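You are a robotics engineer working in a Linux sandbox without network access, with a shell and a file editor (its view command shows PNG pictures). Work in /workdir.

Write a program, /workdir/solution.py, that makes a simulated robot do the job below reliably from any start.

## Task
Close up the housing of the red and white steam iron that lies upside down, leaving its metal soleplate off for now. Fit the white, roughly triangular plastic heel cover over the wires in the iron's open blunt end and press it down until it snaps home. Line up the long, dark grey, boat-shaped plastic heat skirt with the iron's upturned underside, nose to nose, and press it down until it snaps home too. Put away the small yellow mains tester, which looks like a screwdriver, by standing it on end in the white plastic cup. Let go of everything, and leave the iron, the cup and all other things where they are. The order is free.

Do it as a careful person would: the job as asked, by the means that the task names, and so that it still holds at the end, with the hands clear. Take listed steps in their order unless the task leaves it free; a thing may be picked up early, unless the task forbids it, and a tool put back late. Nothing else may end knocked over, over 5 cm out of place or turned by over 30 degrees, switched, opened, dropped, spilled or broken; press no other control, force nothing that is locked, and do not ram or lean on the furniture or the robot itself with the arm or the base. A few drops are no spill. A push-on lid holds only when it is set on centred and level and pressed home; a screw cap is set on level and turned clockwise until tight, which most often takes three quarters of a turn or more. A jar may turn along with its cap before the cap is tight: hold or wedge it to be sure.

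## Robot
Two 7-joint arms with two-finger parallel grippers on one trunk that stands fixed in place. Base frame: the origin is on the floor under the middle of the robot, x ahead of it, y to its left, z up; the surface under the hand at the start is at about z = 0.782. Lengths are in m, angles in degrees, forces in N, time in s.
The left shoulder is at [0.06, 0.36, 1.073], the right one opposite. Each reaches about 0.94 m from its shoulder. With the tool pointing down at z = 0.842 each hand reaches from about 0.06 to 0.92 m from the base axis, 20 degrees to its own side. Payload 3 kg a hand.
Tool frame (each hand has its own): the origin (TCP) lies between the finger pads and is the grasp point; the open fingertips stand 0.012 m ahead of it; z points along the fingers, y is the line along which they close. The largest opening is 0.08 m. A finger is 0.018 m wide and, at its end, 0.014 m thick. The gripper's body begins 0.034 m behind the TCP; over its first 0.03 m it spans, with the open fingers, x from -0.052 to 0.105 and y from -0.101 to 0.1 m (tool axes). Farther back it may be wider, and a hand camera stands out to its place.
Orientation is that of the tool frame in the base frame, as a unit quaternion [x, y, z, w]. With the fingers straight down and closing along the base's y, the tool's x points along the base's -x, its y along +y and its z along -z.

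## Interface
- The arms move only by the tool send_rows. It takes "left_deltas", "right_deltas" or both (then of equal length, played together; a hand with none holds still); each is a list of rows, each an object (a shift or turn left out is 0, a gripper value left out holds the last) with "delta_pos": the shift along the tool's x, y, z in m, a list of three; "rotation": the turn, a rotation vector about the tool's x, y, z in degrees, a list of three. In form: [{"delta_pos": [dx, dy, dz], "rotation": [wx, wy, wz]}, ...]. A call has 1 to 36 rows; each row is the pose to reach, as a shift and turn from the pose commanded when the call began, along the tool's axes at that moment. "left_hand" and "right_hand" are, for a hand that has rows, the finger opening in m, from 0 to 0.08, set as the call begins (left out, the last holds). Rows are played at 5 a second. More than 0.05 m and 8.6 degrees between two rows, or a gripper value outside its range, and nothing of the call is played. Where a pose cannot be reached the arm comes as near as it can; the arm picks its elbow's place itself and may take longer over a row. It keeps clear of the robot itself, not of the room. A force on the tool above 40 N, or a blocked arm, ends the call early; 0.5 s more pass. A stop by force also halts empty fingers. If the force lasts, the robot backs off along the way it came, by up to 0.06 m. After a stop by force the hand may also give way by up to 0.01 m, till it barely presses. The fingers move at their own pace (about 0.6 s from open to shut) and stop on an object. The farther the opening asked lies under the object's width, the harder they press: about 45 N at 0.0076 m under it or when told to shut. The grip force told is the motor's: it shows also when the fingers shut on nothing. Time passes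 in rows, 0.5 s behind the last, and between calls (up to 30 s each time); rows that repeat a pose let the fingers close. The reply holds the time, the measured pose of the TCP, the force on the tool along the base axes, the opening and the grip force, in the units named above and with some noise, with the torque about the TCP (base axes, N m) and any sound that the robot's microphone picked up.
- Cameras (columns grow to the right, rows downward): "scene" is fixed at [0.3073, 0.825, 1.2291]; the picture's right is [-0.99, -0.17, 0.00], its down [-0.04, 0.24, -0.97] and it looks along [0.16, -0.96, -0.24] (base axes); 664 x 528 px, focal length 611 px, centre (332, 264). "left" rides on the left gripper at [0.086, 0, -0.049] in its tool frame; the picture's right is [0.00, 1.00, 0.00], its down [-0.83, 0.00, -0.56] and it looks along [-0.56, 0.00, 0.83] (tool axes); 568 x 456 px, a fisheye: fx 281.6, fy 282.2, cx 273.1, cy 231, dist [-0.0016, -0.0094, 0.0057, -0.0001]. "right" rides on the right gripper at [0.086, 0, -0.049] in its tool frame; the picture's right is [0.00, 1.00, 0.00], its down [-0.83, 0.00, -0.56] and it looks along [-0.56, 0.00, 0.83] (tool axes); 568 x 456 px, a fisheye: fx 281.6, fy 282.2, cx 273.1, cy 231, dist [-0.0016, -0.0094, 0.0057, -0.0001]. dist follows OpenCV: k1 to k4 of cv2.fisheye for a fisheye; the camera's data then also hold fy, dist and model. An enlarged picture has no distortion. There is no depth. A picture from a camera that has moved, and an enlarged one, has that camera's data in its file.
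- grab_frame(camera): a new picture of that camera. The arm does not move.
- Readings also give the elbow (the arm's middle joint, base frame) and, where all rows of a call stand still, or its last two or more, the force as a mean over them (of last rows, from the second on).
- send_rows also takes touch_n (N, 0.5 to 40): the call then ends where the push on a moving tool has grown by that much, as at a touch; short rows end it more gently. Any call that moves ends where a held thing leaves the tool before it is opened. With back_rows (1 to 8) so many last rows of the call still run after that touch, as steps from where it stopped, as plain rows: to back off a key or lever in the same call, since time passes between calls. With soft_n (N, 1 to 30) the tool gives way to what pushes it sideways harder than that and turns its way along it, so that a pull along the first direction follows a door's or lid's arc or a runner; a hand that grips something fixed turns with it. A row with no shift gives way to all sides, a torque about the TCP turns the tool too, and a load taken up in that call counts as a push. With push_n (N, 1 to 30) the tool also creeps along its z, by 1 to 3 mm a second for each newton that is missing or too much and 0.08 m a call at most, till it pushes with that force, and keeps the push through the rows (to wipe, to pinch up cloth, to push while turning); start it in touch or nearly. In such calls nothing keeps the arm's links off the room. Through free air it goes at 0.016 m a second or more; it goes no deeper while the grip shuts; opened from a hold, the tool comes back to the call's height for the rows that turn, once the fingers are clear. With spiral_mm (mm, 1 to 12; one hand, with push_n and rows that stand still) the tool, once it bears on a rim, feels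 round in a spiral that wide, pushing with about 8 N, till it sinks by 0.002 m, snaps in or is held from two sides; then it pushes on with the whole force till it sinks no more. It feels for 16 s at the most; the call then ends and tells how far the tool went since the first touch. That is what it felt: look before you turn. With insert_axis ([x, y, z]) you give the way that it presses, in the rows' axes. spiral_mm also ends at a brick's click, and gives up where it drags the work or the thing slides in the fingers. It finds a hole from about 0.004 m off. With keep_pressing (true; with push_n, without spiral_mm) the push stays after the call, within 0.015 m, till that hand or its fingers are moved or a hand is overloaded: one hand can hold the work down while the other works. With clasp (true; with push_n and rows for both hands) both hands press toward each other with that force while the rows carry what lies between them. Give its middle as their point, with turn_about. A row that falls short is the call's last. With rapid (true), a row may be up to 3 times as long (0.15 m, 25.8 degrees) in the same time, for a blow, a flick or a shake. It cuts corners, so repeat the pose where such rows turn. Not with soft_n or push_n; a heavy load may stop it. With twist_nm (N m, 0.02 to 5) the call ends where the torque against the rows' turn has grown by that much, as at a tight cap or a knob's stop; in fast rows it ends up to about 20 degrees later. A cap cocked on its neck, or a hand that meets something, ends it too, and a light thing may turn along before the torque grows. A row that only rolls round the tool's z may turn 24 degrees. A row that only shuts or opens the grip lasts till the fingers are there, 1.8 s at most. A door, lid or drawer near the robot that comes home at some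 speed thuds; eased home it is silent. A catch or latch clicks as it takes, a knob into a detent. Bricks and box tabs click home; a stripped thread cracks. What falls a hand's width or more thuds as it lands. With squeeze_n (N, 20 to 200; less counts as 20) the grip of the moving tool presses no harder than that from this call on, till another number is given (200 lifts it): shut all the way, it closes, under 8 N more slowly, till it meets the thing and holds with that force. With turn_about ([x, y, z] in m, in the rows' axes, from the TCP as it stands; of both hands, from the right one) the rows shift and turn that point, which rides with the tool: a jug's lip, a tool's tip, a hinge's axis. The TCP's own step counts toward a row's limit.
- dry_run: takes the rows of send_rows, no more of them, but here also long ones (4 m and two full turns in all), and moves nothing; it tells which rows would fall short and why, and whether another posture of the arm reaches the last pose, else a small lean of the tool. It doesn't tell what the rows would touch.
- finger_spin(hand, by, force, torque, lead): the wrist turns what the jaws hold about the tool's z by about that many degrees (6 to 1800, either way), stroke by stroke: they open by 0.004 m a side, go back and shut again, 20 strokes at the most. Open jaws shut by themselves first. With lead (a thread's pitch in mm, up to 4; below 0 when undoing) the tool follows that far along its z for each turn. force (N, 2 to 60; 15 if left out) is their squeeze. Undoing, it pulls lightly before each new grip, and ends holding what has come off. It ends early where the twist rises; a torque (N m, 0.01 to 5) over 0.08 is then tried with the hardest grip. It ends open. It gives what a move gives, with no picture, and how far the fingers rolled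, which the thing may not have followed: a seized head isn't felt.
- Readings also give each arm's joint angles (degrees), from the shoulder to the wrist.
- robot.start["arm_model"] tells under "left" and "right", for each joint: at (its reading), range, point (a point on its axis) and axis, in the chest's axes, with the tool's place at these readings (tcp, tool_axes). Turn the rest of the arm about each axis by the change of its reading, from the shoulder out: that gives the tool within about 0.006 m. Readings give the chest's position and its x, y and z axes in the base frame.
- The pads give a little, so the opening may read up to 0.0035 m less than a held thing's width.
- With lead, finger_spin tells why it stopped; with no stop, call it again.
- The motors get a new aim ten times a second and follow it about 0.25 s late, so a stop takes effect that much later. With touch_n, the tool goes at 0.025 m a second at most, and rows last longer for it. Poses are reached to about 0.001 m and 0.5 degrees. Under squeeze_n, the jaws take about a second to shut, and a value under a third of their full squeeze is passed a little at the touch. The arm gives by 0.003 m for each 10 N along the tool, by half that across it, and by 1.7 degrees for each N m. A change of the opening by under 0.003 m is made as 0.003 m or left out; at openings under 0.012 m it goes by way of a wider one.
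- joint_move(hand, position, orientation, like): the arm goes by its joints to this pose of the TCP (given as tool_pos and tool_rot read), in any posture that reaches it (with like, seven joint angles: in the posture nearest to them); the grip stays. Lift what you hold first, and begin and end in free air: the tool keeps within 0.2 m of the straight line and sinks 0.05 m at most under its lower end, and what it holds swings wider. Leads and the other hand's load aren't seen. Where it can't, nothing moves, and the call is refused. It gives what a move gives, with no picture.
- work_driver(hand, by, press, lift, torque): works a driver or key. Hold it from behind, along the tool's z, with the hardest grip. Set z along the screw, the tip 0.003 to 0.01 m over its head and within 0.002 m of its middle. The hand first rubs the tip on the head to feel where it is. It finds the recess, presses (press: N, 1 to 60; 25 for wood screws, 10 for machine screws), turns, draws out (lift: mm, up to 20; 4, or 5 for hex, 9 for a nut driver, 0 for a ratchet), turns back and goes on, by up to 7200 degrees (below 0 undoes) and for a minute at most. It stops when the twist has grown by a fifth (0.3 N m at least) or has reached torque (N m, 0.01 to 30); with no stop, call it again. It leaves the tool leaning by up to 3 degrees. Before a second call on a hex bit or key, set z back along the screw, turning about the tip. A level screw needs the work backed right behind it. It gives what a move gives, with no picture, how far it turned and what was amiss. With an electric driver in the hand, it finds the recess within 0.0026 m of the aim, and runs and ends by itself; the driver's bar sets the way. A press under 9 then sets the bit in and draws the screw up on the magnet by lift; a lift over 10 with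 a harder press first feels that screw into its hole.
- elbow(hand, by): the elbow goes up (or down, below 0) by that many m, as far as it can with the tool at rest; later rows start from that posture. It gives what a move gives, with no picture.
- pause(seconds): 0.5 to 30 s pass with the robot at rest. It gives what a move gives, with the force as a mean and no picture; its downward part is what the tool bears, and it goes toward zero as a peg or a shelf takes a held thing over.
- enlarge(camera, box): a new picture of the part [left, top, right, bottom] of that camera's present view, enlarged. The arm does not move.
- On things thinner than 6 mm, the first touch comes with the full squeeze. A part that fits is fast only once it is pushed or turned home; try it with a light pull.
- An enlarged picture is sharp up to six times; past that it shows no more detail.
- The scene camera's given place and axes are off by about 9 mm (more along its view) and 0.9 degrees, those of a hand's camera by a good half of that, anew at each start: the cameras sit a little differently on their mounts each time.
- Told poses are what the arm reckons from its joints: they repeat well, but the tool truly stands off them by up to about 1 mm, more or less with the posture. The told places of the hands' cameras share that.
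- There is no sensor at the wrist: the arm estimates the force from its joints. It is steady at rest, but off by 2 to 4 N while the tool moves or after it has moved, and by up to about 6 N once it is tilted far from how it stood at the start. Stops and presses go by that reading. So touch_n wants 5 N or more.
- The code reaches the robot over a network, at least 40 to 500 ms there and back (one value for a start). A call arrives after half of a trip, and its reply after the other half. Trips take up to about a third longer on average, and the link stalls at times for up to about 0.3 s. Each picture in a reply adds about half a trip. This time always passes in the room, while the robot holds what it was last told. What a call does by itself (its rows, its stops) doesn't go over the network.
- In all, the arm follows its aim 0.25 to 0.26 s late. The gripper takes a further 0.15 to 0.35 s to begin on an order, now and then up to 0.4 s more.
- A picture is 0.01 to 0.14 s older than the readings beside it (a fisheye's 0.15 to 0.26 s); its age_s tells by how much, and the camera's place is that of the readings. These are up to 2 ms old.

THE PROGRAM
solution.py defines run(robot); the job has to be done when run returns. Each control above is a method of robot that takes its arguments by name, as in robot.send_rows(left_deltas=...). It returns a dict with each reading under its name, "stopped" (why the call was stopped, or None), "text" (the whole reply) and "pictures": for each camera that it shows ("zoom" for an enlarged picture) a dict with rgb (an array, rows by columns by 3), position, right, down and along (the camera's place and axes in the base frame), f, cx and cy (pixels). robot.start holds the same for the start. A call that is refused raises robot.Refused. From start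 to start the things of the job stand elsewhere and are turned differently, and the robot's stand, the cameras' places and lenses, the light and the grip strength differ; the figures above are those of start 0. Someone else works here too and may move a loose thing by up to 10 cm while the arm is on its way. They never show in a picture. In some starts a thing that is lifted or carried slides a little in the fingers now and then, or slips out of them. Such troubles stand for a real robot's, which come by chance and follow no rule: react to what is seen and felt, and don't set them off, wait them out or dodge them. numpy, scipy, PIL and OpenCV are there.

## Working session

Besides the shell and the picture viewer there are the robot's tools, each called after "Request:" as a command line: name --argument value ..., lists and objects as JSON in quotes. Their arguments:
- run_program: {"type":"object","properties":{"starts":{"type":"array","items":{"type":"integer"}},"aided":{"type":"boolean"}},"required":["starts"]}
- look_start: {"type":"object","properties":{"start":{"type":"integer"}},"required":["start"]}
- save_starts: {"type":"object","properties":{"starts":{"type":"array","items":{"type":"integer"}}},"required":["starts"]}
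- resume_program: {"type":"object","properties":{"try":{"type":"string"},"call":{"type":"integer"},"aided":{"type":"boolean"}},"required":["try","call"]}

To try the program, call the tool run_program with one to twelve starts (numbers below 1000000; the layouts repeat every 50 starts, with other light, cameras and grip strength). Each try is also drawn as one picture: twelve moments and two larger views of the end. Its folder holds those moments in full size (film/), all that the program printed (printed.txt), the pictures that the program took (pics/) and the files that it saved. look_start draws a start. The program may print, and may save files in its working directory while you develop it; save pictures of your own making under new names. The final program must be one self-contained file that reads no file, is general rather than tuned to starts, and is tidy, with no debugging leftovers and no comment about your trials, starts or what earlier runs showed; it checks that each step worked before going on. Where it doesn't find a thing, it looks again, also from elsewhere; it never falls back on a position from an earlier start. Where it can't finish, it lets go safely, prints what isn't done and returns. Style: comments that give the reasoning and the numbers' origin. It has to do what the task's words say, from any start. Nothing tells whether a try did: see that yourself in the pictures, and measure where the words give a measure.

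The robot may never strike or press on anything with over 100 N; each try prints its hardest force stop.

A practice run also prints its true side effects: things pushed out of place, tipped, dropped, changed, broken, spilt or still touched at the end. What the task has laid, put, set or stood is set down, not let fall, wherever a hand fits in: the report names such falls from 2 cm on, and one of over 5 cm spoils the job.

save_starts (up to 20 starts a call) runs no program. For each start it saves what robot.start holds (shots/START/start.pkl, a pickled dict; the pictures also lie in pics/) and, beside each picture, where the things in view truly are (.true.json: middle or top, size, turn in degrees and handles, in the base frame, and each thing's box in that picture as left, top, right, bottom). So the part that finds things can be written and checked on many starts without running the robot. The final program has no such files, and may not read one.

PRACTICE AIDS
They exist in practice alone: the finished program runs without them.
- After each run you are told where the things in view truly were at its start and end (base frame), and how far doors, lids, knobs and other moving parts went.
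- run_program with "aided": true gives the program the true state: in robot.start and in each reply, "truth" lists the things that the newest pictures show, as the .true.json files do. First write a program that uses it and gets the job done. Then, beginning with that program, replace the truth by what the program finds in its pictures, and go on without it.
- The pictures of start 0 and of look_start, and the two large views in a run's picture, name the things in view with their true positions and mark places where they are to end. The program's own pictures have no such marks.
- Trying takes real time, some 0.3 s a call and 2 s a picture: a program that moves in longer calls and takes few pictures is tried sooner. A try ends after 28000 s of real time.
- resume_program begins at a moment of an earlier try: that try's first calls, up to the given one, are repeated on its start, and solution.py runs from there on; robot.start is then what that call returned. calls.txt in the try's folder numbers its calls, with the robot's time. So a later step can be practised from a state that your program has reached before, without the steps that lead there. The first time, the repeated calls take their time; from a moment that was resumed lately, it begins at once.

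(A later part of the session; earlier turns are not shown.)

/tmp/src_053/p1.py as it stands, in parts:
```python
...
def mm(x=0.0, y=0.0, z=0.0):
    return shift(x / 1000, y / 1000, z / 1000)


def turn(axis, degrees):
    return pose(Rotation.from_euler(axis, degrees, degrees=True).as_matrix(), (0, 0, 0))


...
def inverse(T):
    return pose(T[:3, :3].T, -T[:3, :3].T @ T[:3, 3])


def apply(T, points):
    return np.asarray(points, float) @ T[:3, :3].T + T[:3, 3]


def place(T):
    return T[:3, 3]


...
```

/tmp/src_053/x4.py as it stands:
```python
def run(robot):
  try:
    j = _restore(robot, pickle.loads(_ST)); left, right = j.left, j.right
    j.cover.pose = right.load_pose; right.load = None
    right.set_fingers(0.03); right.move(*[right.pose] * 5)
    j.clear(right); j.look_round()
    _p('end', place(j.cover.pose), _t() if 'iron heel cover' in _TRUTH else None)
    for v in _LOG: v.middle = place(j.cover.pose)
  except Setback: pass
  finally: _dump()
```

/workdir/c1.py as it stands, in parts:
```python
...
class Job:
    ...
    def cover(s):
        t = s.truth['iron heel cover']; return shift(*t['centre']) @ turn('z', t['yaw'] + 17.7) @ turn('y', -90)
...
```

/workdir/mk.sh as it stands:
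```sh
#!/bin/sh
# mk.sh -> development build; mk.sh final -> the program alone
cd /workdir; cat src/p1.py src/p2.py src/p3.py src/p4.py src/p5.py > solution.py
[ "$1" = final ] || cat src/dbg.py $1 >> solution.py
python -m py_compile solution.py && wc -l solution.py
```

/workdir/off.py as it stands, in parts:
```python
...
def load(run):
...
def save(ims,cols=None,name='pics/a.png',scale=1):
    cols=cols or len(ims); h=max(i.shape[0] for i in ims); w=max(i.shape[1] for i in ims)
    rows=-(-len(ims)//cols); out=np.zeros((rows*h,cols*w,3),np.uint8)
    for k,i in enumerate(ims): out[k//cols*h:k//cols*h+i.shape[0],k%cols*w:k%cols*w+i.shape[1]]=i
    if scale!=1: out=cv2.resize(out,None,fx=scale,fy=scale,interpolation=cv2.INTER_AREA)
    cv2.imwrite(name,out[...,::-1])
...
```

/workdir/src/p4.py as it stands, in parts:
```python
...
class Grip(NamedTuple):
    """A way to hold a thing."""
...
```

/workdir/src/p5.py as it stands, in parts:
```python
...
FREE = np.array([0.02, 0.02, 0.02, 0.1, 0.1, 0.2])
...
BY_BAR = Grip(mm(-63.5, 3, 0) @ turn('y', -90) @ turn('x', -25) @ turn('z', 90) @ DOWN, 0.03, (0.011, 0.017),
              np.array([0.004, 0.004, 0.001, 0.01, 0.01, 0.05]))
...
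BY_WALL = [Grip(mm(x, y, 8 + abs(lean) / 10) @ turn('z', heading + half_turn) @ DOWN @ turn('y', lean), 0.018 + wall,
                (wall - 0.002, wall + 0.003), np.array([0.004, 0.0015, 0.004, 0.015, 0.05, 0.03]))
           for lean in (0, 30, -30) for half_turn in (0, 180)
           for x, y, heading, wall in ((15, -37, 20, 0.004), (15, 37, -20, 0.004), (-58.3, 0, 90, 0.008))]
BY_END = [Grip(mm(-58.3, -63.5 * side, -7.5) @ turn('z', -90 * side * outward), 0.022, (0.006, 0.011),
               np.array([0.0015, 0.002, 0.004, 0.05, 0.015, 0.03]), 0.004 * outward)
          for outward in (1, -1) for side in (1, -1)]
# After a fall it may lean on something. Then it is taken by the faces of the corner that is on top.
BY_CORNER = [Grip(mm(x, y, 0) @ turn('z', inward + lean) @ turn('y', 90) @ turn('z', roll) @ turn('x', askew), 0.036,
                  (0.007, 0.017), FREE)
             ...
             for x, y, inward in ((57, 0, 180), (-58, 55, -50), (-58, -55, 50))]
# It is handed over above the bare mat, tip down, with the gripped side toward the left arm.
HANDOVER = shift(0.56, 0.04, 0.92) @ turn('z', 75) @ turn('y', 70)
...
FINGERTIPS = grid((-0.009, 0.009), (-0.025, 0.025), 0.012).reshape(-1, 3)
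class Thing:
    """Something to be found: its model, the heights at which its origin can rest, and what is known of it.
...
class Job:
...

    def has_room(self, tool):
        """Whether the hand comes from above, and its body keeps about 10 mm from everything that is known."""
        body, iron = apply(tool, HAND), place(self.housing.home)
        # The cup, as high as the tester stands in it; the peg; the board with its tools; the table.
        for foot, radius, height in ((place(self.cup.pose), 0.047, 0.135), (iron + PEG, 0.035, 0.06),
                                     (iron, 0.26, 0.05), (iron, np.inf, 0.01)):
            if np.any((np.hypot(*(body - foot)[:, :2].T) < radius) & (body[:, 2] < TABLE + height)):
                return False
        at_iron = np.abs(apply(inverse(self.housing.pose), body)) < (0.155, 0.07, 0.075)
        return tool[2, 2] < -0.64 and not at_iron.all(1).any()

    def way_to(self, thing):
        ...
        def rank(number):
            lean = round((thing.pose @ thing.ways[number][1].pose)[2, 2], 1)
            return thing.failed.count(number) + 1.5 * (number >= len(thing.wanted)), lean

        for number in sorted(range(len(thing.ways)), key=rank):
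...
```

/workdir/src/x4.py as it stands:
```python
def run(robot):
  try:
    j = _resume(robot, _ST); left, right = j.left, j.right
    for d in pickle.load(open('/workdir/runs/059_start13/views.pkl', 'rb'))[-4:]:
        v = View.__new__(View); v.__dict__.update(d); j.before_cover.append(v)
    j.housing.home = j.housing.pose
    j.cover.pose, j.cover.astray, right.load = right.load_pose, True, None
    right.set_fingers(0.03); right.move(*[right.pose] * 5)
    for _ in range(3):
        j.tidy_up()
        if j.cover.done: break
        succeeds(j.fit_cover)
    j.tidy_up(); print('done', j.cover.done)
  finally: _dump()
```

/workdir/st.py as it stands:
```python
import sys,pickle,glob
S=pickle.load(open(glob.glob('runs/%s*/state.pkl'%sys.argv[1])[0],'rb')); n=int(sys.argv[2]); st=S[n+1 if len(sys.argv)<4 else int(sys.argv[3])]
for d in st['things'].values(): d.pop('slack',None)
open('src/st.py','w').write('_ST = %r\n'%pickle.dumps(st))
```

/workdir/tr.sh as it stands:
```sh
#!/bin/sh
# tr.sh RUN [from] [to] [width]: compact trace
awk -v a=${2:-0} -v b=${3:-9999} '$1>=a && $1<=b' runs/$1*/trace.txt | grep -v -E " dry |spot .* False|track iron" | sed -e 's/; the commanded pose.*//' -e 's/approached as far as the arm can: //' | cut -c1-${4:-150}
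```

View /tmp/m.png

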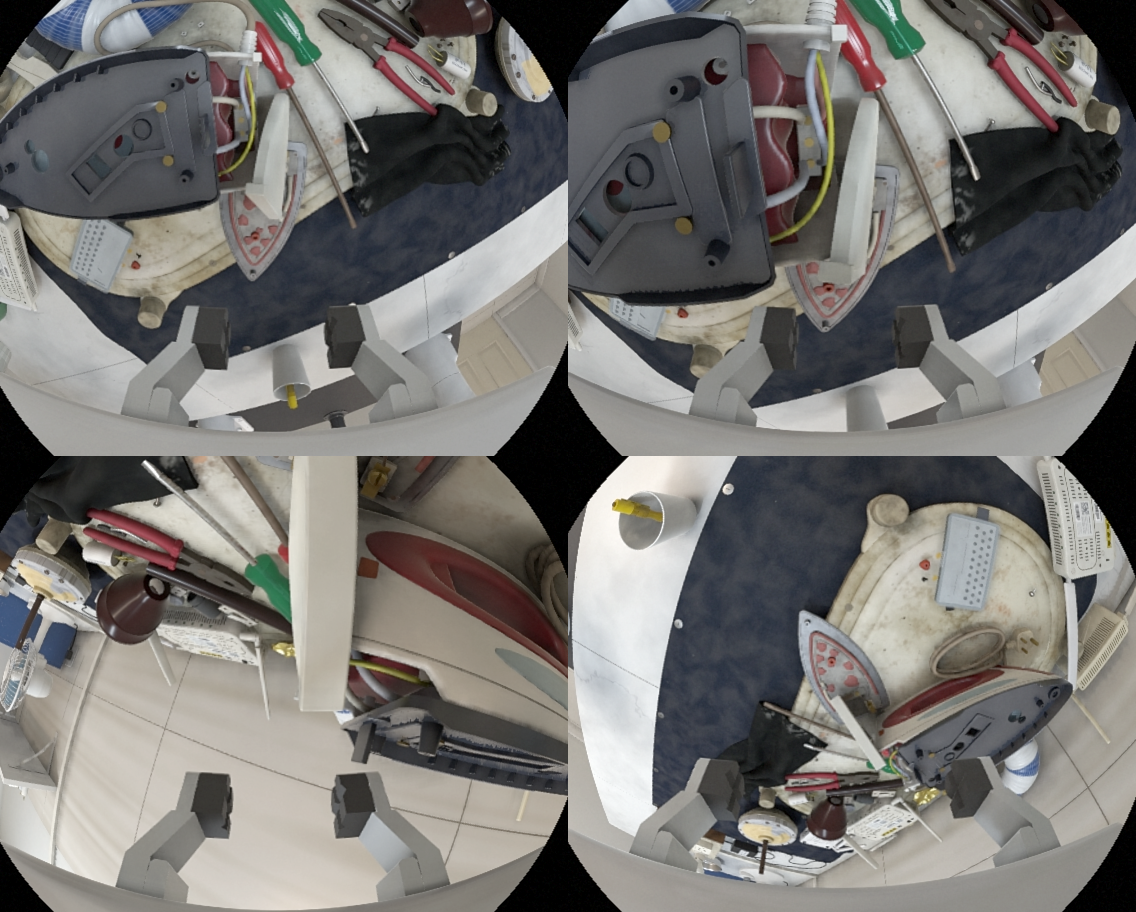

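```bash
cd /workdir && python - <<'E'
p=open('src/p5.py').read()
old=p[p.index("# After a fall it may lean on something."):p.index("# It is handed over above the bare mat")]
new='''# After a fall it may lean on something. Then it is taken by its faces, wherever its edge is free.
BY_EDGE = [Grip(mm(x, y, 0) @ turn('z', inward + lean) @ turn('y', 90) @ turn('z', roll), 0.032, (0.007, 0.017), FREE)
           for lean in (0, 20, -20, 40, -40) for roll in (90, -90)
           for x, y, inward in ((57, 0, 180), (15, 35, -115), (15, -35, 115), (-58, 55, -50), (-58, -55, 50),
                                (-60, 25, 0), (-60, 0, 0), (-60, -25, 0))]
'''
p=p.replace(old,new).replace('BY_CORNER','BY_EDGE')
p=p.replace('''    def has_room(self, tool):''','''    def at_iron(self, points):
        """Whether any of the points is in the box round the closed iron, or within about 10 mm of it."""
        return (np.abs(apply(inverse(self.housing.pose), points)) < (0.155, 0.07, 0.075)).all(1).any()

    def has_room(self, tool):''')
p=p.replace('''        at_iron = np.abs(apply(inverse(self.housing.pose), body)) < (0.155, 0.07, 0.075)
        return tool[2, 2] < -0.64 and not at_iron.all(1).any()
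''','''        return tool[2, 2] < -0.64 and not self.at_iron(body)
''')
p=p.replace('''            lean = round((thing.pose @ thing.ways[number][1].pose)[2, 2], 1)
            return thing.failed.count(number) + 1.5 * (number >= len(thing.wanted)), lean
''','''            tool = thing.pose @ thing.ways[number][1].pose
            doubts = thing.failed.count(number) + self.at_iron(apply(tool, FINGERTIPS))
            return doubts + 1.5 * (number >= len(thing.wanted)), round(tool[2, 2], 1)
''')
open('src/p5.py','w').write(p)
p=open('src/dbg.py').read().replace('BY_CORNER','BY_EDGE'); open('src/dbg.py','w').write(p)
E
cat > /tmp/t5.py <<'E'
import pickle,glob,sys,numpy as np
for f in ('p1','p2','p3','p4','p5'): exec(open('src/%s.py'%f).read())
np.set_printoptions(suppress=True,precision=3,linewidth=200)
st=pickle.load(open(glob.glob('runs/%s*/state.pkl'%sys.argv[1])[0],'rb')); s=st[max(st)]
j=Job.__new__(Job)
for n,d in s['things'].items():
    t=Thing(n,None,None); t.__dict__.update(d); setattr(j,n,t)
C=j.cover.pose; print(inverse(j.housing.pose)@C)
for name,L in (('wall',BY_WALL),('end',BY_END),('edge',BY_EDGE),('bar',[BY_BAR])):
  for i,g in enumerate(L):
    T=C@g.pose
    if j.has_room(T): print(name,i,place(g.pose)*1000,T[2,2].round(2),j.at_iron(apply(T,FINGERTIPS)),place(T))
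E
python /tmp/t5.py 067
```

```text
[[-0.205 -0.21   0.956 -0.158]
 [-0.808  0.588 -0.044  0.035]
 [-0.553 -0.781 -0.29  -0.007]
 [ 0.     0.     0.     1.   ]]
edge 21 [-60.  25.   0.] -0.78 False [ 0.744 -0.161  0.874]
```

```bash
cd /workdir && ./mk.sh "src/st.py src/x4.py"
```

```text
1461 solution.py
```

Request:
resume_program --try "040_start13" --call 115 --aided true

```text
start 13: the program ran to its end; ended at 449 s after 82 calls; force stops 0; side effects: none; picture: runs/072_start13/film.png
truly, at the start (base frame, m): steam iron housing middle [0.901, -0.066, 0.867], turned 66.0 degrees; yellow mains tester middle [0.486, -0.13, 0.788], turned -90.0 degrees; plastic cup middle [0.393, -0.035, 0.83], turned 156.0 degrees; iron soleplate middle [0.713, -0.135, 0.815], turned 147.0 degrees; iron heel cover middle [0.541, 0.099, 0.789], turned -56.0 degrees; bit case lid middle [0.779, 0.1, 0.819], turned to -0.0 degrees (shut 0.0, open 165.0); red steam seal middle [0.733, 0.062, 0.809], turned -90.0 degrees; screwdriver bit case middle [0.776, 0.108, 0.81], turned -63.0 degrees; black rag middle [0.676, -0.425, 0.799], its own corners [[0.662, -0.26, 0.785], [0.586, -0.575, 0.785], [0.706, -0.574, 0.785], [0.779, -0.282, 0.809]], 56% lying open; large fibre router front antenna middle [0.814, 0.371, 0.838], turned to 4.4 degrees (shut 4.0, open 95.0); iron heat skirt middle [0.882, -0.034, 0.941], turned 57.0 degrees; large fibre router middle [0.885, 0.296, 0.831], turned -40.0 degrees; long red screwdriver middle [0.783, -0.239, 0.816], turned -87.0 degrees; pliers handle middle [0.822, -0.364, 0.812], turned to 0.0 degrees (shut 0.0, open 32.0); steel spring clip middle [0.793, -0.41, 0.808], turned -148.0 degrees
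truly, at the end (base frame, m): steam iron housing middle [0.902, -0.065, 0.867], turned 66.0 degrees; yellow mains tester middle [0.388, -0.032, 0.843], turned 82.0 degrees; plastic cup middle [0.393, -0.035, 0.83], turned 156.0 degrees; black rag middle [0.676, -0.425, 0.799], its own corners [[0.662, -0.26, 0.785], [0.586, -0.575, 0.785], [0.706, -0.574, 0.785], [0.779, -0.282, 0.809]], 56% lying open; fan motor shaft middle [0.789, -0.644, 0.913], turned to -0.0 degrees (shut 0.0, open 360.0); large fibre router front antenna middle [0.814, 0.371, 0.838], turned to 4.4 degrees (shut 4.0, open 95.0); white fan capacitor middle [0.809, -0.454, 0.818], turned -36.0 degrees; steel spring clip middle [0.793, -0.41, 0.808], turned -148.0 degrees; small screw middle [0.776, -0.327, 0.809], turned -140.0 degrees; pliers handle middle [0.822, -0.364, 0.812], turned to 0.0 degrees (shut 0.0, open 32.0); red pliers middle [0.837, -0.376, 0.813], turned 38.0 degrees; iron heel cover middle [0.835, -0.196, 0.869], turned 66.0 degrees; small screw middle [0.838, -0.464, 0.809], turned -170.0 degrees
truly, parts that move: bit case lid turns from 0 (shut) to 165 (open) degrees: -0 at the start, -0 to -0 on the way, -0 at the end; large fibre router front antenna turns from 4 (shut) to 95 (open) degrees: 4.4 at the start, 4.4 to 4.4 on the way, 4.4 at the end; pliers handle turns from 0 (shut) to 32 (open) degrees: 0 at the start, 0 to 0 on the way, 0 at the end; skirt's neutral contact slides from 0 (shut) to 2 (open) mm: -0 at the start, -0 to -0 on the way, -0 at the end; skirt's live contact slides from 0 (shut) to 2 (open) mm: -0 at the start, -0 to -0 on the way, -0 at the end; steel terminal screw turns from 0 (shut) to 1080 (open) degrees: 0 at the start, 0 to 0 on the way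, 0 at the end; brass terminal screw turns from 0 (shut) to 1080 (open) degrees: 360 at the start, 360 to 360 on the way, 360 at the end; fan motor shaft turns from 0 (shut) to 360 (open) degrees: -0 at the start, -0 to -0 on the way, -0 at the end
done True
```

```bash
cd /workdir && ./tr.sh 072 0 999 220
```

```text
 16 293.2 spot_fallen True [ 798.5 -193.7  860.9  -38.8   -0.3] [-0.55 -0.78 -0.3 ] True [0.63, 0.63, 0.01, 0.63] ([0.799, -0.193, 0.86], 63.0, 56, [0.777, 0.944])
 18 304.6 way_to left [48] -0.78
 24 320.1 close_on left heel cover 0.0142 [48]
 39 353.7 spot_fallen True [525.8 109.2 792.1 -38.6   1. ] [ 0.04 -0.01  1.  ] False [0.64, 0.63, 0.63, 0.66] ([0.526, 0.111, 0.789], -57.0, 90, [0.782, 0.797])
 41 365.1 way_to left [2] -1.0
 43 369.6 track heel cover [525.1 109.6 789.8 -38.9   1. ] [0.98, 0.87]
 45 371.6 track heel cover [525.7 109.7 788.4 -38.8   1. ] [0.86, 0.87]
 47 378.3 close_on left heel cover 0.004 [2]
 51 389.4 see_in_hand left heel cover [ 1.8  0.   0.2  0.2 -0.2 -1.7] [0.89, 0.67]
 53 395.8 close_on right heel cover 0.0143 [1]
 59 409.7 see_in_hand right heel cover [-0.2  0.2  0.  -0.2 -0.2  0.2] [0.73]
 64 417.9 hold [ 0.1  0.2 -0.1 -0.3 -0.2  0.2] [0.67]
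 74 432.3 ! ['heard: snap']
 75 433.6 press_home True [0.0, 1.1, 2.4]
```

Request:
resume_program --try "040_start13" --call 117 --aided true

```text
start 13: the program ran to its end; ended at 361 s after 54 calls; force stops 0; side effects: none; picture: runs/073_start13/film.png
truly, at the start (base frame, m): steam iron housing middle [0.901, -0.066, 0.867], turned 66.0 degrees; yellow mains tester middle [0.486, -0.13, 0.788], turned -90.0 degrees; plastic cup middle [0.393, -0.035, 0.83], turned 156.0 degrees; iron soleplate middle [0.713, -0.135, 0.815], turned 147.0 degrees; iron heel cover middle [0.541, 0.099, 0.789], turned -56.0 degrees; bit case lid middle [0.779, 0.1, 0.819], turned to -0.0 degrees (shut 0.0, open 165.0); red steam seal middle [0.733, 0.062, 0.809], turned -90.0 degrees; screwdriver bit case middle [0.776, 0.108, 0.81], turned -63.0 degrees; black rag middle [0.676, -0.425, 0.799], its own corners [[0.662, -0.26, 0.785], [0.586, -0.575, 0.785], [0.706, -0.574, 0.785], [0.779, -0.282, 0.809]], 56% lying open; large fibre router front antenna middle [0.814, 0.371, 0.838], turned to 4.4 degrees (shut 4.0, open 95.0); iron heat skirt middle [0.882, -0.034, 0.941], turned 57.0 degrees; large fibre router middle [0.885, 0.296, 0.831], turned -40.0 degrees; long red screwdriver middle [0.783, -0.239, 0.816], turned -87.0 degrees; pliers handle middle [0.822, -0.364, 0.812], turned to 0.0 degrees (shut 0.0, open 32.0); steel spring clip middle [0.793, -0.41, 0.808], turned -148.0 degrees
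truly, at the end (base frame, m): steam iron housing middle [0.901, -0.066, 0.867], turned 66.0 degrees; yellow mains tester middle [0.388, -0.032, 0.843], turned 82.0 degrees; plastic cup middle [0.393, -0.035, 0.83], turned 156.0 degrees; black rag middle [0.676, -0.425, 0.799], its own corners [[0.662, -0.26, 0.785], [0.586, -0.575, 0.785], [0.706, -0.574, 0.785], [0.779, -0.282, 0.809]], 56% lying open; fan motor shaft middle [0.789, -0.644, 0.913], turned to -0.0 degrees (shut 0.0, open 360.0); large fibre router front antenna middle [0.814, 0.371, 0.838], turned to 4.4 degrees (shut 4.0, open 95.0); white fan capacitor middle [0.809, -0.454, 0.818], turned -36.0 degrees; steel spring clip middle [0.793, -0.41, 0.808], turned -148.0 degrees; pliers handle middle [0.822, -0.364, 0.812], turned to 0.0 degrees (shut 0.0, open 32.0); red pliers middle [0.837, -0.376, 0.813], turned 38.0 degrees
truly, parts that move: bit case lid turns from 0 (shut) to 165 (open) degrees: -0 at the start, -0 to -0 on the way, -0 at the end; large fibre router front antenna turns from 4 (shut) to 95 (open) degrees: 4.4 at the start, 4.4 to 4.4 on the way, 4.4 at the end; pliers handle turns from 0 (shut) to 32 (open) degrees: 0 at the start, 0 to 0 on the way, 0 at the end; skirt's neutral contact slides from 0 (shut) to 2 (open) mm: -0 at the start, -0 to -0 on the way, -0 at the end; skirt's live contact slides from 0 (shut) to 2 (open) mm: -0 at the start, -0 to -0 on the way, -0 at the end; brass terminal screw turns from 0 (shut) to 1080 (open) degrees: 360 at the start, 360 to 360 on the way, 360 at the end; steel terminal screw turns from 0 (shut) to 1080 (open) degrees: 0 at the start, 0 to 0 on the way, 0 at the end; fan motor shaft turns from 0 (shut) to 360 (open) degrees: -0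 at the start, -0 to -0 on the way, -0 at the end
Setback: no hand can get at the heel cover.
Setback: no hand can get at the heel cover.
Setback: no hand can get at the heel cover.
done False
```

Request:
resume_program --try "040_start13" --call 116 --aided true

```text
start 13: the program ran to its end; ended at 452 s after 86 calls; force stops 0; side effects: none; picture: runs/074_start13/film.png
truly, at the start (base frame, m): steam iron housing middle [0.901, -0.066, 0.867], turned 66.0 degrees; yellow mains tester middle [0.486, -0.13, 0.788], turned -90.0 degrees; plastic cup middle [0.393, -0.035, 0.83], turned 156.0 degrees; iron soleplate middle [0.713, -0.135, 0.815], turned 147.0 degrees; iron heel cover middle [0.541, 0.099, 0.789], turned -56.0 degrees; bit case lid middle [0.779, 0.1, 0.819], turned to -0.0 degrees (shut 0.0, open 165.0); red steam seal middle [0.733, 0.062, 0.809], turned -90.0 degrees; screwdriver bit case middle [0.776, 0.108, 0.81], turned -63.0 degrees; black rag middle [0.676, -0.425, 0.799], its own corners [[0.662, -0.26, 0.785], [0.586, -0.575, 0.785], [0.706, -0.574, 0.785], [0.779, -0.282, 0.809]], 56% lying open; large fibre router front antenna middle [0.814, 0.371, 0.838], turned to 4.4 degrees (shut 4.0, open 95.0); iron heat skirt middle [0.882, -0.034, 0.941], turned 57.0 degrees; large fibre router middle [0.885, 0.296, 0.831], turned -40.0 degrees; long red screwdriver middle [0.783, -0.239, 0.816], turned -87.0 degrees; pliers handle middle [0.822, -0.364, 0.812], turned to 0.0 degrees (shut 0.0, open 32.0); steel spring clip middle [0.793, -0.41, 0.808], turned -148.0 degrees
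truly, at the end (base frame, m): steam iron housing middle [0.901, -0.066, 0.867], turned 66.0 degrees; yellow mains tester middle [0.388, -0.032, 0.843], turned 82.0 degrees; plastic cup middle [0.393, -0.035, 0.83], turned 156.0 degrees; black rag middle [0.676, -0.425, 0.799], its own corners [[0.662, -0.26, 0.785], [0.586, -0.575, 0.785], [0.706, -0.574, 0.785], [0.779, -0.282, 0.809]], 56% lying open; fan motor shaft middle [0.789, -0.644, 0.913], turned to -0.0 degrees (shut 0.0, open 360.0); large fibre router front antenna middle [0.814, 0.371, 0.838], turned to 4.4 degrees (shut 4.0, open 95.0); white fan capacitor middle [0.809, -0.454, 0.818], turned -36.0 degrees; steel spring clip middle [0.793, -0.41, 0.808], turned -148.0 degrees; pliers handle middle [0.822, -0.364, 0.812], turned to 0.0 degrees (shut 0.0, open 32.0); red pliers middle [0.837, -0.376, 0.813], turned 38.0 degrees; iron heel cover middle [0.835, -0.196, 0.869], turned 66.0 degrees; small screw middle [0.838, -0.464, 0.809], turned -170.0 degrees
truly, parts that move: bit case lid turns from 0 (shut) to 165 (open) degrees: -0 at the start, -0 to -0 on the way, -0 at the end; large fibre router front antenna turns from 4 (shut) to 95 (open) degrees: 4.4 at the start, 4.4 to 4.4 on the way, 4.4 at the end; pliers handle turns from 0 (shut) to 32 (open) degrees: 0 at the start, 0 to 0 on the way, 0 at the end; skirt's neutral contact slides from 0 (shut) to 2 (open) mm: -0 at the start, -0 to -0 on the way, -0 at the end; skirt's live contact slides from 0 (shut) to 2 (open) mm: -0 at the start, -0 to -0 on the way, -0 at the end; brass terminal screw turns from 0 (shut) to 1080 (open) degrees: 360 at the start, 360 to 360 on the way, 360 at the end; steel terminal screw turns from 0 (shut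) to 1080 (open) degrees: 0 at the start, 0 to 0 on the way, 0 at the end; fan motor shaft turns from 0 (shut) to 360 (open) degrees: -0 at the start, -0 to -0 on the way, -0 at the end
Setback: there is no room to put the heel cover back.
Setback: there is no room to put the heel cover back.
Setback: there is no room to put the heel cover back.
Setback: there is no room to put the heel cover back.
done True
```

Request:
resume_program --try "040_start13" --call 114 --aided true

```text
start 13: the program ran to its end; ended at 419 s after 78 calls; force stops 0; side effects: none; picture: runs/075_start13/film.png
truly, at the start (base frame, m): steam iron housing middle [0.901, -0.066, 0.867], turned 66.0 degrees; yellow mains tester middle [0.486, -0.13, 0.788], turned -90.0 degrees; plastic cup middle [0.393, -0.035, 0.83], turned 156.0 degrees; iron soleplate middle [0.713, -0.135, 0.815], turned 147.0 degrees; iron heel cover middle [0.541, 0.099, 0.789], turned -56.0 degrees; bit case lid middle [0.779, 0.1, 0.819], turned to -0.0 degrees (shut 0.0, open 165.0); red steam seal middle [0.733, 0.062, 0.809], turned -90.0 degrees; screwdriver bit case middle [0.776, 0.108, 0.81], turned -63.0 degrees; black rag middle [0.676, -0.425, 0.799], its own corners [[0.662, -0.26, 0.785], [0.586, -0.575, 0.785], [0.706, -0.574, 0.785], [0.779, -0.282, 0.809]], 56% lying open; large fibre router front antenna middle [0.814, 0.371, 0.838], turned to 4.4 degrees (shut 4.0, open 95.0); iron heat skirt middle [0.882, -0.034, 0.941], turned 57.0 degrees; large fibre router middle [0.885, 0.296, 0.831], turned -40.0 degrees; long red screwdriver middle [0.783, -0.239, 0.816], turned -87.0 degrees; pliers handle middle [0.822, -0.364, 0.812], turned to 0.0 degrees (shut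 0.0, open 32.0); steel spring clip middle [0.793, -0.41, 0.808], turned -148.0 degrees
truly, at the end (base frame, m): steam iron housing middle [0.902, -0.065, 0.867], turned 66.0 degrees; yellow mains tester middle [0.388, -0.032, 0.843], turned 82.0 degrees; plastic cup middle [0.393, -0.035, 0.83], turned 156.0 degrees; black rag middle [0.676, -0.425, 0.799], its own corners [[0.662, -0.26, 0.785], [0.586, -0.575, 0.785], [0.706, -0.574, 0.785], [0.779, -0.282, 0.809]], 56% lying open; fan motor shaft middle [0.789, -0.644, 0.913], turned to -0.0 degrees (shut 0.0, open 360.0); large fibre router front antenna middle [0.814, 0.371, 0.838], turned to 4.4 degrees (shut 4.0, open 95.0); white fan capacitor middle [0.809, -0.454, 0.818], turned -36.0 degrees; steel spring clip middle [0.793, -0.41, 0.808], turned -148.0 degrees; small screw middle [0.776, -0.327, 0.809], turned -140.0 degrees; pliers handle middle [0.822, -0.364, 0.812], turned to 0.0 degrees (shut 0.0, open 32.0); red pliers middle [0.837, -0.376, 0.813], turned 38.0 degrees; iron heel cover middle [0.836, -0.196, 0.869], turned 66.0 degrees; small screw middle [0.838, -0.464, 0.809], turned -170.0 degrees
truly, parts that move: bit case lid turns from 0 (shut) to 165 (open) degrees: -0 at the start, -0 to -0 on the way, -0 at the end; large fibre router front antenna turns from 4 (shut) to 95 (open) degrees: 4.4 at the start, 4.4 to 4.4 on the way, 4.4 at the end; pliers handle turns from 0 (shut) to 32 (open) degrees: 0 at the start, 0 to 0 on the way, 0 at the end; fan motor shaft turns from 0 (shut) to 360 (open) degrees: -0 at the start, -0 to -0 on the way, -0 at the end; large fibre router back antenna turns from 18 (shut) to 95 (open) degrees: 17.7 at the start, 17.7 to 17.7 on the way, 17.7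 at the end; round modem antenna turns from 85 (shut) to 95 (open) degrees: 85.1 at the start, 85.1 to 85.1 on the way, 85.1 at the end; steel terminal screw turns from 0 (shut) to 1080 (open) degrees: 0 at the start, 0 to 0 on the way, -0 at the end; brass terminal screw turns from 0 (shut) to 1080 (open) degrees: 360 at the start, 360 to 360 on the way, 360 at the end
done True
```

```bash
cd /workdir && for r in 073 074 075; do echo == $r; ./tr.sh $r 0 999 200 | grep -v track; done
```

```text
== 073
 16 296.4 spot_fallen True [ 893.3 -263.3  842.5  177.3    1. ] [-0.01  0.    1.  ] True [0.62, 0.62, 0.73] ([0.895, -0.262, 0.843], 117.0, 90, [0.835, 0.85])
 24 308.8 SETBACK no hand can get at the heel cover
 32 323.1 spot_fallen True [ 893.5 -263.3  842.5  177.3    1. ] [-0.02  0.    1.  ] True [0.61, 0.61, 0.73] ([0.895, -0.262, 0.843], 117.0, 90, [0.835, 0.85])
 39 334.1 SETBACK no hand can get at the heel cover
 47 348.7 spot_fallen True [ 893.7 -263.5  842.8  177.2    1. ] [-0.01  0.    1.  ] True [0.62, 0.62, 0.72] ([0.895, -0.262, 0.843], 117.0, 90, [0.835, 0.85])
 54 359.2 SETBACK no hand can get at the heel cover
== 074
 16 294.8 spot_fallen True [ 784.6 -230.8  830.4   14.1    1. ] [-0.05  0.07  1.  ] True [0.71, 0.7, 0.69] ([0.785, -0.23, 0.831], -35.0, 87, [0.816, 0.845])
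 19 305.6 way_to right [14] -0.87
 25 319.8 close_on right heel cover 0.0036 [14]
 25 319.8 SETBACK there is no room to put the heel cover back
 25 319.8 SETBACK there is no room to put the heel cover back
 25 319.8 SETBACK there is no room to put the heel cover back
 25 319.8 SETBACK there is no room to put the heel cover back
 26 321.1 touch stopped in row 3 (right hand): [0.8094, -0.2631, 0.8359] [-0.6, 0.0, 2.1] 12
 31 328.5 way_to right [13] -0.83
 37 344.4 close_on right heel cover 0.0082 [13]
 46 371.1 way_to left [2] -1.0
 52 384.0 close_on left heel cover 0.004 [2]
 56 394.9 see_in_hand left heel cover [ 1.5  0.3 -0.2  0.2 -0.3 -1.6] [0.86, 0.67]
 58 401.1 close_on right heel cover 0.0143 [1]
 64 414.5 see_in_hand right heel cover [ 2.7 -0.8 -0.6  0.1  0.1  0.1] [0.74]
 69 422.6 hold [ 2.5 -0.7 -0.5  0.1  0.1  0.1] [0.64]
 79 437.0 ! ['heard: snap']
 80 438.3 press_home True [1.0, 1.2, 1.9]
== 075
 16 291.3 spot_fallen True [ 646.5 -244.5  817.6  148.2    1. ] [-0.11  0.04  0.99] True [0.75, 0.75, 0.64] ([0.647, -0.243, 0.815], 120.0, 84, [0.797, 0.833])
 25 303.4 way_to right [2] -0.99
 31 318.0 close_on right heel cover 0.004 [2]
 40 340.2 way_to left [2] -1.0
 46 353.1 close_on left heel cover 0.0039 [2]
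 50 363.6 see_in_hand left heel cover [ 1.5  0.5  0.2  0.1 -0.  -1.2] [0.87, 0.68]
 52 369.8 close_on right heel cover 0.0143 [1]
 58 383.6 see_in_hand right heel cover [ 1.7  0.8 -0.  -0.2 -0.3  0.4] [0.74]
 63 391.7 hold [ 1.   0.9 -0.1 -0.3 -0.3  0.4] [0.68]
 71 403.9 ! ['heard: snap']
 72 405.3 press_home True [1.1, 0.5, 1.3]
```

```bash
cd /workdir && python /tmp/t5.py 073; grep dry runs/073*/trace.txt | head -7 | cut -c1-220; python - <<'E'
from PIL import Image
import numpy as np,glob
f=sorted(glob.glob('/workdir/runs/073_start13/pics/*right.png'))[1:5]
W=Image.new('RGB',(568*2,456*2))
for i,n in enumerate(f): W.paste(Image.fromarray((255*(np.array(Image.open(n).convert('RGB'))/255.)**0.75).astype('uint8')),((i%2)*568,(i//2)*456))
W.save('/tmp/m.png')
E
```

```text
[[-0.369 -0.929 -0.007 -0.182]
 [ 0.929 -0.37   0.014 -0.081]
 [-0.016 -0.001  1.    -0.026]
 [ 0.     0.     0.     1.   ]]
wall 2 [-58.3   0.    8. ] -1.0 False [ 0.952 -0.266  0.852]
wall 5 [-58.3   0.    8. ] -1.0 False [ 0.952 -0.266  0.852]
wall 8 [-58.3   0.   11. ] -0.87 False [ 0.952 -0.266  0.855]
wall 17 [-58.3   0.   11. ] -0.87 False [ 0.952 -0.266  0.855]
 18 307.2 dry left hand would fall short: row 6, 7, 8, 9, 10, 11, 12, 13 (row 6: the arm is stretched; short by 0.016 m and 1.0 degrees; no clear posture reaches the last pose from here)
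 20 308.8 dry left hand would fall short: row 12, 13, 14, 15, 16, 17, 18, 19, 20, 21, 22, 23 (row 12: the arm is stretched; short by 0.032 m and 6.0 degrees; no clear posture reaches the last pose from here)
 21 308.8 dry right hand would fall short: row 5, 6, 7, 8, 9 (row 5: the arm is stretched; short by 0.041 m and 2.0 degrees; no clear posture reaches the last pose from here)
 22 308.8 dry left hand would fall short: row 6, 7, 8, 9, 10, 11, 12, 13 (row 6: the arm is stretched; short by 0.044 m and 2.0 degrees; no clear posture reaches the last pose from here)
 23 308.8 dry left hand would fall short: row 11, 12, 13, 14, 15, 16, 17, 18, 19, 20, 21, 22, 23 (row 11: the arm is stretched; short by 0.02 m and 4.0 degrees; no clear posture reaches the last pose from here)
 24 308.8 dry right hand would fall short: row 5, 6, 7, 8, 9 (row 5: the arm is stretched; short by 0.03 m and 3.0 degrees; no clear posture reaches the last pose from here)
 34 334.1 dry left hand would fall short: row 6, 7, 8, 9, 10, 11, 12, 13 (row 6: the arm is stretched; short by 0.016 m and 1.0 degrees; no clear posture reaches the last pose from here)
```

View /tmp/m.png

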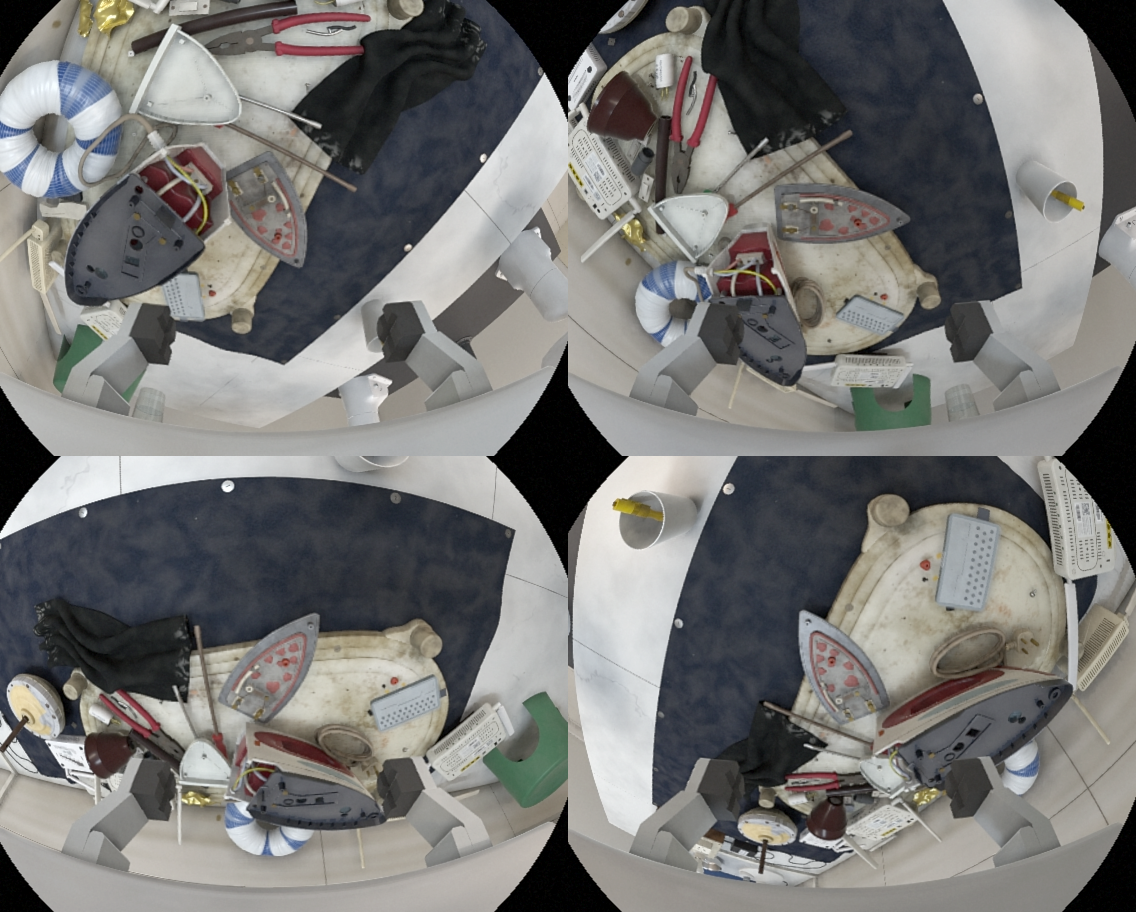

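```bash
cd /workdir && python - <<'E'
p=open('src/p5.py').read()
p=p.replace('''           for lean in (0, 30, -30) for half_turn in (0, 180)
           for x, y, heading, wall in ((15, -37, 20, 0.004), (15, 37, -20, 0.004), (-58.3, 0, 90, 0.008))]''','''           for lean in (0, 30) for half_turn in (0, 180)
           for x, y, heading, wall in ((15, -37, 20, 0.004), (15, 37, -20, 0.004), (-58.3, 0, 90, 0.008),
                                       (60, 0, 90, 0.0055))]''')
open('src/p5.py','w').write(p)
E
python /tmp/t5.py 073; ./mk.sh "src/st.py src/x4.py"
```

```text
[[-0.369 -0.929 -0.007 -0.182]
 [ 0.929 -0.37   0.014 -0.081]
 [-0.016 -0.001  1.    -0.026]
 [ 0.     0.     0.     1.   ]]
wall 2 [-58.3   0.    8. ] -1.0 False [ 0.952 -0.266  0.852]
wall 6 [-58.3   0.    8. ] -1.0 False [ 0.952 -0.266  0.852]
wall 10 [-58.3   0.   11. ] -0.87 False [ 0.952 -0.266  0.855]
1462 solution.py
```

```bash
cd /workdir && sed -i 's/for lean in (0, 30) for half_turn/for lean in (0, 30, -15) for half_turn/' src/p5.py && python /tmp/t5.py 073; ./mk.sh "src/st.py src/x4.py"
```

```text
[[-0.369 -0.929 -0.007 -0.182]
 [ 0.929 -0.37   0.014 -0.081]
 [-0.016 -0.001  1.    -0.026]
 [ 0.     0.     0.     1.   ]]
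wall 2 [-58.3   0.    8. ] -1.0 False [ 0.952 -0.266  0.852]
wall 6 [-58.3   0.    8. ] -1.0 False [ 0.952 -0.266  0.852]
wall 10 [-58.3   0.   11. ] -0.87 False [ 0.952 -0.266  0.855]
wall 22 [-58.3   0.    9.5] -0.97 False [ 0.952 -0.266  0.853]
wall 23 [60.   0.   9.5] -0.97 False [ 0.834 -0.261  0.851]
1462 solution.py
```

Request:
resume_program --try "040_start13" --call 117 --aided true

```text
start 13: the program ran to its end; ended at 374 s after 50 calls; force stops 0; side effects: none; picture: runs/076_start13/film.png
truly, at the start (base frame, m): steam iron housing middle [0.901, -0.066, 0.867], turned 66.0 degrees; yellow mains tester middle [0.486, -0.13, 0.788], turned -90.0 degrees; plastic cup middle [0.393, -0.035, 0.83], turned 156.0 degrees; iron soleplate middle [0.713, -0.135, 0.815], turned 147.0 degrees; iron heel cover middle [0.541, 0.099, 0.789], turned -56.0 degrees; bit case lid middle [0.779, 0.1, 0.819], turned to -0.0 degrees (shut 0.0, open 165.0); red steam seal middle [0.733, 0.062, 0.809], turned -90.0 degrees; screwdriver bit case middle [0.776, 0.108, 0.81], turned -63.0 degrees; black rag middle [0.676, -0.425, 0.799], its own corners [[0.662, -0.26, 0.785], [0.586, -0.575, 0.785], [0.706, -0.574, 0.785], [0.779, -0.282, 0.809]], 56% lying open; large fibre router front antenna middle [0.814, 0.371, 0.838], turned to 4.4 degrees (shut 4.0, open 95.0); iron heat skirt middle [0.882, -0.034, 0.941], turned 57.0 degrees; large fibre router middle [0.885, 0.296, 0.831], turned -40.0 degrees; long red screwdriver middle [0.783, -0.239, 0.816], turned -87.0 degrees; pliers handle middle [0.822, -0.364, 0.812], turned to 0.0 degrees (shut 0.0, open 32.0); steel spring clip middle [0.793, -0.41, 0.808], turned -148.0 degrees
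truly, at the end (base frame, m): steam iron housing middle [0.901, -0.066, 0.867], turned 66.0 degrees; yellow mains tester middle [0.388, -0.032, 0.843], turned 82.0 degrees; plastic cup middle [0.393, -0.035, 0.83], turned 156.0 degrees; black rag middle [0.676, -0.425, 0.799], its own corners [[0.662, -0.26, 0.785], [0.586, -0.575, 0.785], [0.706, -0.574, 0.785], [0.779, -0.282, 0.809]], 56% lying open; fan motor shaft middle [0.789, -0.644, 0.913], turned to -0.0 degrees (shut 0.0, open 360.0); large fibre router front antenna middle [0.814, 0.371, 0.838], turned to 4.4 degrees (shut 4.0, open 95.0); white fan capacitor middle [0.809, -0.454, 0.818], turned -36.0 degrees; steel spring clip middle [0.793, -0.41, 0.808], turned -148.0 degrees; pliers handle middle [0.822, -0.364, 0.812], turned to 0.0 degrees (shut 0.0, open 32.0); red pliers middle [0.837, -0.376, 0.813], turned 38.0 degrees
truly, parts that move: bit case lid turns from 0 (shut) to 165 (open) degrees: -0 at the start, -0 to -0 on the way, -0 at the end; large fibre router front antenna turns from 4 (shut) to 95 (open) degrees: 4.4 at the start, 4.4 to 4.4 on the way, 4.4 at the end; pliers handle turns from 0 (shut) to 32 (open) degrees: 0 at the start, 0 to 0 on the way, 0 at the end; skirt's neutral contact slides from 0 (shut) to 2 (open) mm: -0 at the start, -0 to -0 on the way, -0 at the end; skirt's live contact slides from 0 (shut) to 2 (open) mm: -0 at the start, -0 to -0 on the way, -0 at the end; brass terminal screw turns from 0 (shut) to 1080 (open) degrees: 360 at the start, 360 to 360 on the way, 360 at the end; steel terminal screw turns from 0 (shut) to 1080 (open) degrees: 0 at the start, 0 to 0 on the way, 0 at the end; fan motor shaft turns from 0 (shut) to 360 (open) degrees: -0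 at the start, -0 to -0 on the way, -0 at the end
Setback: the right hand missed the heel cover.
Setback: no hand can get at the heel cover.
Setback: no hand can get at the heel cover.
done False
```

```bash
cd /workdir && ./tr.sh 076 0 999 200 | grep -v track
```

```text
 16 296.5 spot_fallen True [ 893.1 -263.4  841.2  177.3    1. ] [-0.05 -0.    1.  ] True [0.56, 0.59, 0.7] ([0.895, -0.262, 0.843], 117.0, 90, [0.835, 0.85])
 23 306.1 way_to right [25] -0.96
 30 321.9 SETBACK the right hand missed the heel cover
 40 341.6 spot_fallen True [ 890.4 -258.   840.8 -179.5    1. ] [-0.04  0.24  0.97] True [0.63, 0.55, 0.55, 0.68] ([0.89, -0.257, 0.842], 100.0, 88, [0.818, 0.865])
 40 341.6 SETBACK no hand can get at the heel cover
 49 364.3 spot_fallen True [ 890.4 -258.1  840.9 -179.5    1. ] [-0.04  0.24  0.97] True [0.56, 0.56, 0.66] ([0.89, -0.257, 0.842], 100.0, 88, [0.818, 0.865])
 49 364.3 SETBACK no hand can get at the heel cover
```

```bash
cd /workdir && awk '$1>=24 && $1<=32' runs/076*/joints.txt | cut -c1-140; python - <<'E'
from PIL import Image
import numpy as np,glob
f=sorted(glob.glob('/workdir/runs/076_start13/pics/*right.png'))[5:9]
print(f)
W=Image.new('RGB',(568*2,456*2))
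for i,n in enumerate(f): W.paste(Image.fromarray((255*(np.array(Image.open(n).convert('RGB'))/255.)**0.75).astype('uint8')),((i%2)*568,(i//2)*456))
W.save('/tmp/m.png')
E
```

```text
24 right [  3  46   2  64  15  66 -89] [ 832.9 -260.   987.6] [-0.1, 1.4, 1.7] 0.0234 ['fit_cover', 'pick', 'approach', 'move', 'send']
26 right [  3  52   3  68  15  56 -91] [ 832.1 -260.   887.3] [-0.5, 0.7, 1.4] 0.0234 ['fit_cover', 'pick', 'approach', 'move', 'send']
28 right [  3  58   3  62  14  59 -90] [ 835.8 -260.2  851.6] [0.3, -0.1, 1.6] 0.0234 ['succeeds', 'fit_cover', 'pick', 'move', 'send']
29 right [  3  58   3  62  14  59 -90] [ 835.2 -260.2  851.6] [0.0, 0.4, 0.6] 0.0131 ['fit_cover', 'pick', 'g', 'close_on', 'set_fingers']
30 right [  3  58   3  62  14  59 -90] [ 835.2 -260.2  851.6] [0.1, 0.4, 0.5] 0.0231 ['fit_cover', 'pick', 'g', 'close_on', 'set_fingers']
31 right [  2  55   3  62  14  61 -90] [ 834.8 -268.1  880.2] [-0.2, -0.6, 1.5] 0.0231 ['succeeds', '<lambda>', 'clear', 'nudge', 'send']
32 right [  0 -12  -7 120  -1  72 -70] [ 550.3 -421.4 1150.1] [0.2, 1.9, 2.5] 0.0231 ['clear', 'park', 'fly', 'move', 'send']
['/workdir/runs/076_start13/pics/174_right.png', '/workdir/runs/076_start13/pics/176_right.png', '/workdir/runs/076_start13/pics/184_right.png', '/workdir/runs/076_start13/pics/186_right.png']
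```

View /tmp/m.png

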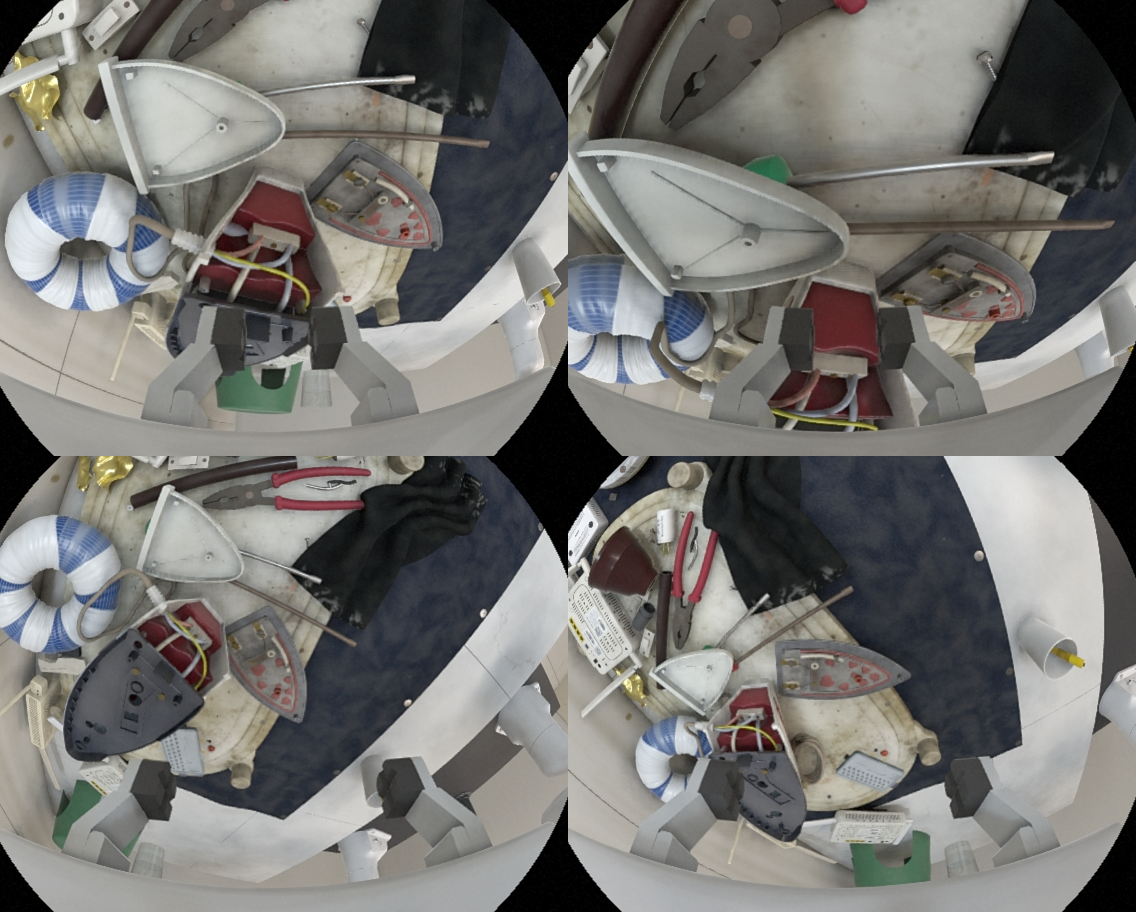

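```bash
cd /workdir && sed -i 's/(60, 0, 90, 0.0055))\]/(56.5, 0, 90, 0.012))]/' src/p5.py && python /tmp/t5.py 073; ./mk.sh "src/st.py src/x4.py"
```

```text
[[-0.369 -0.929 -0.007 -0.182]
 [ 0.929 -0.37   0.014 -0.081]
 [-0.016 -0.001  1.    -0.026]
 [ 0.     0.     0.     1.   ]]
wall 2 [-58.3   0.    8. ] -1.0 False [ 0.952 -0.266  0.852]
wall 6 [-58.3   0.    8. ] -1.0 False [ 0.952 -0.266  0.852]
wall 10 [-58.3   0.   11. ] -0.87 False [ 0.952 -0.266  0.855]
wall 22 [-58.3   0.    9.5] -0.97 False [ 0.952 -0.266  0.853]
wall 23 [56.5  0.   9.5] -0.97 False [ 0.837 -0.261  0.851]
1462 solution.py
```

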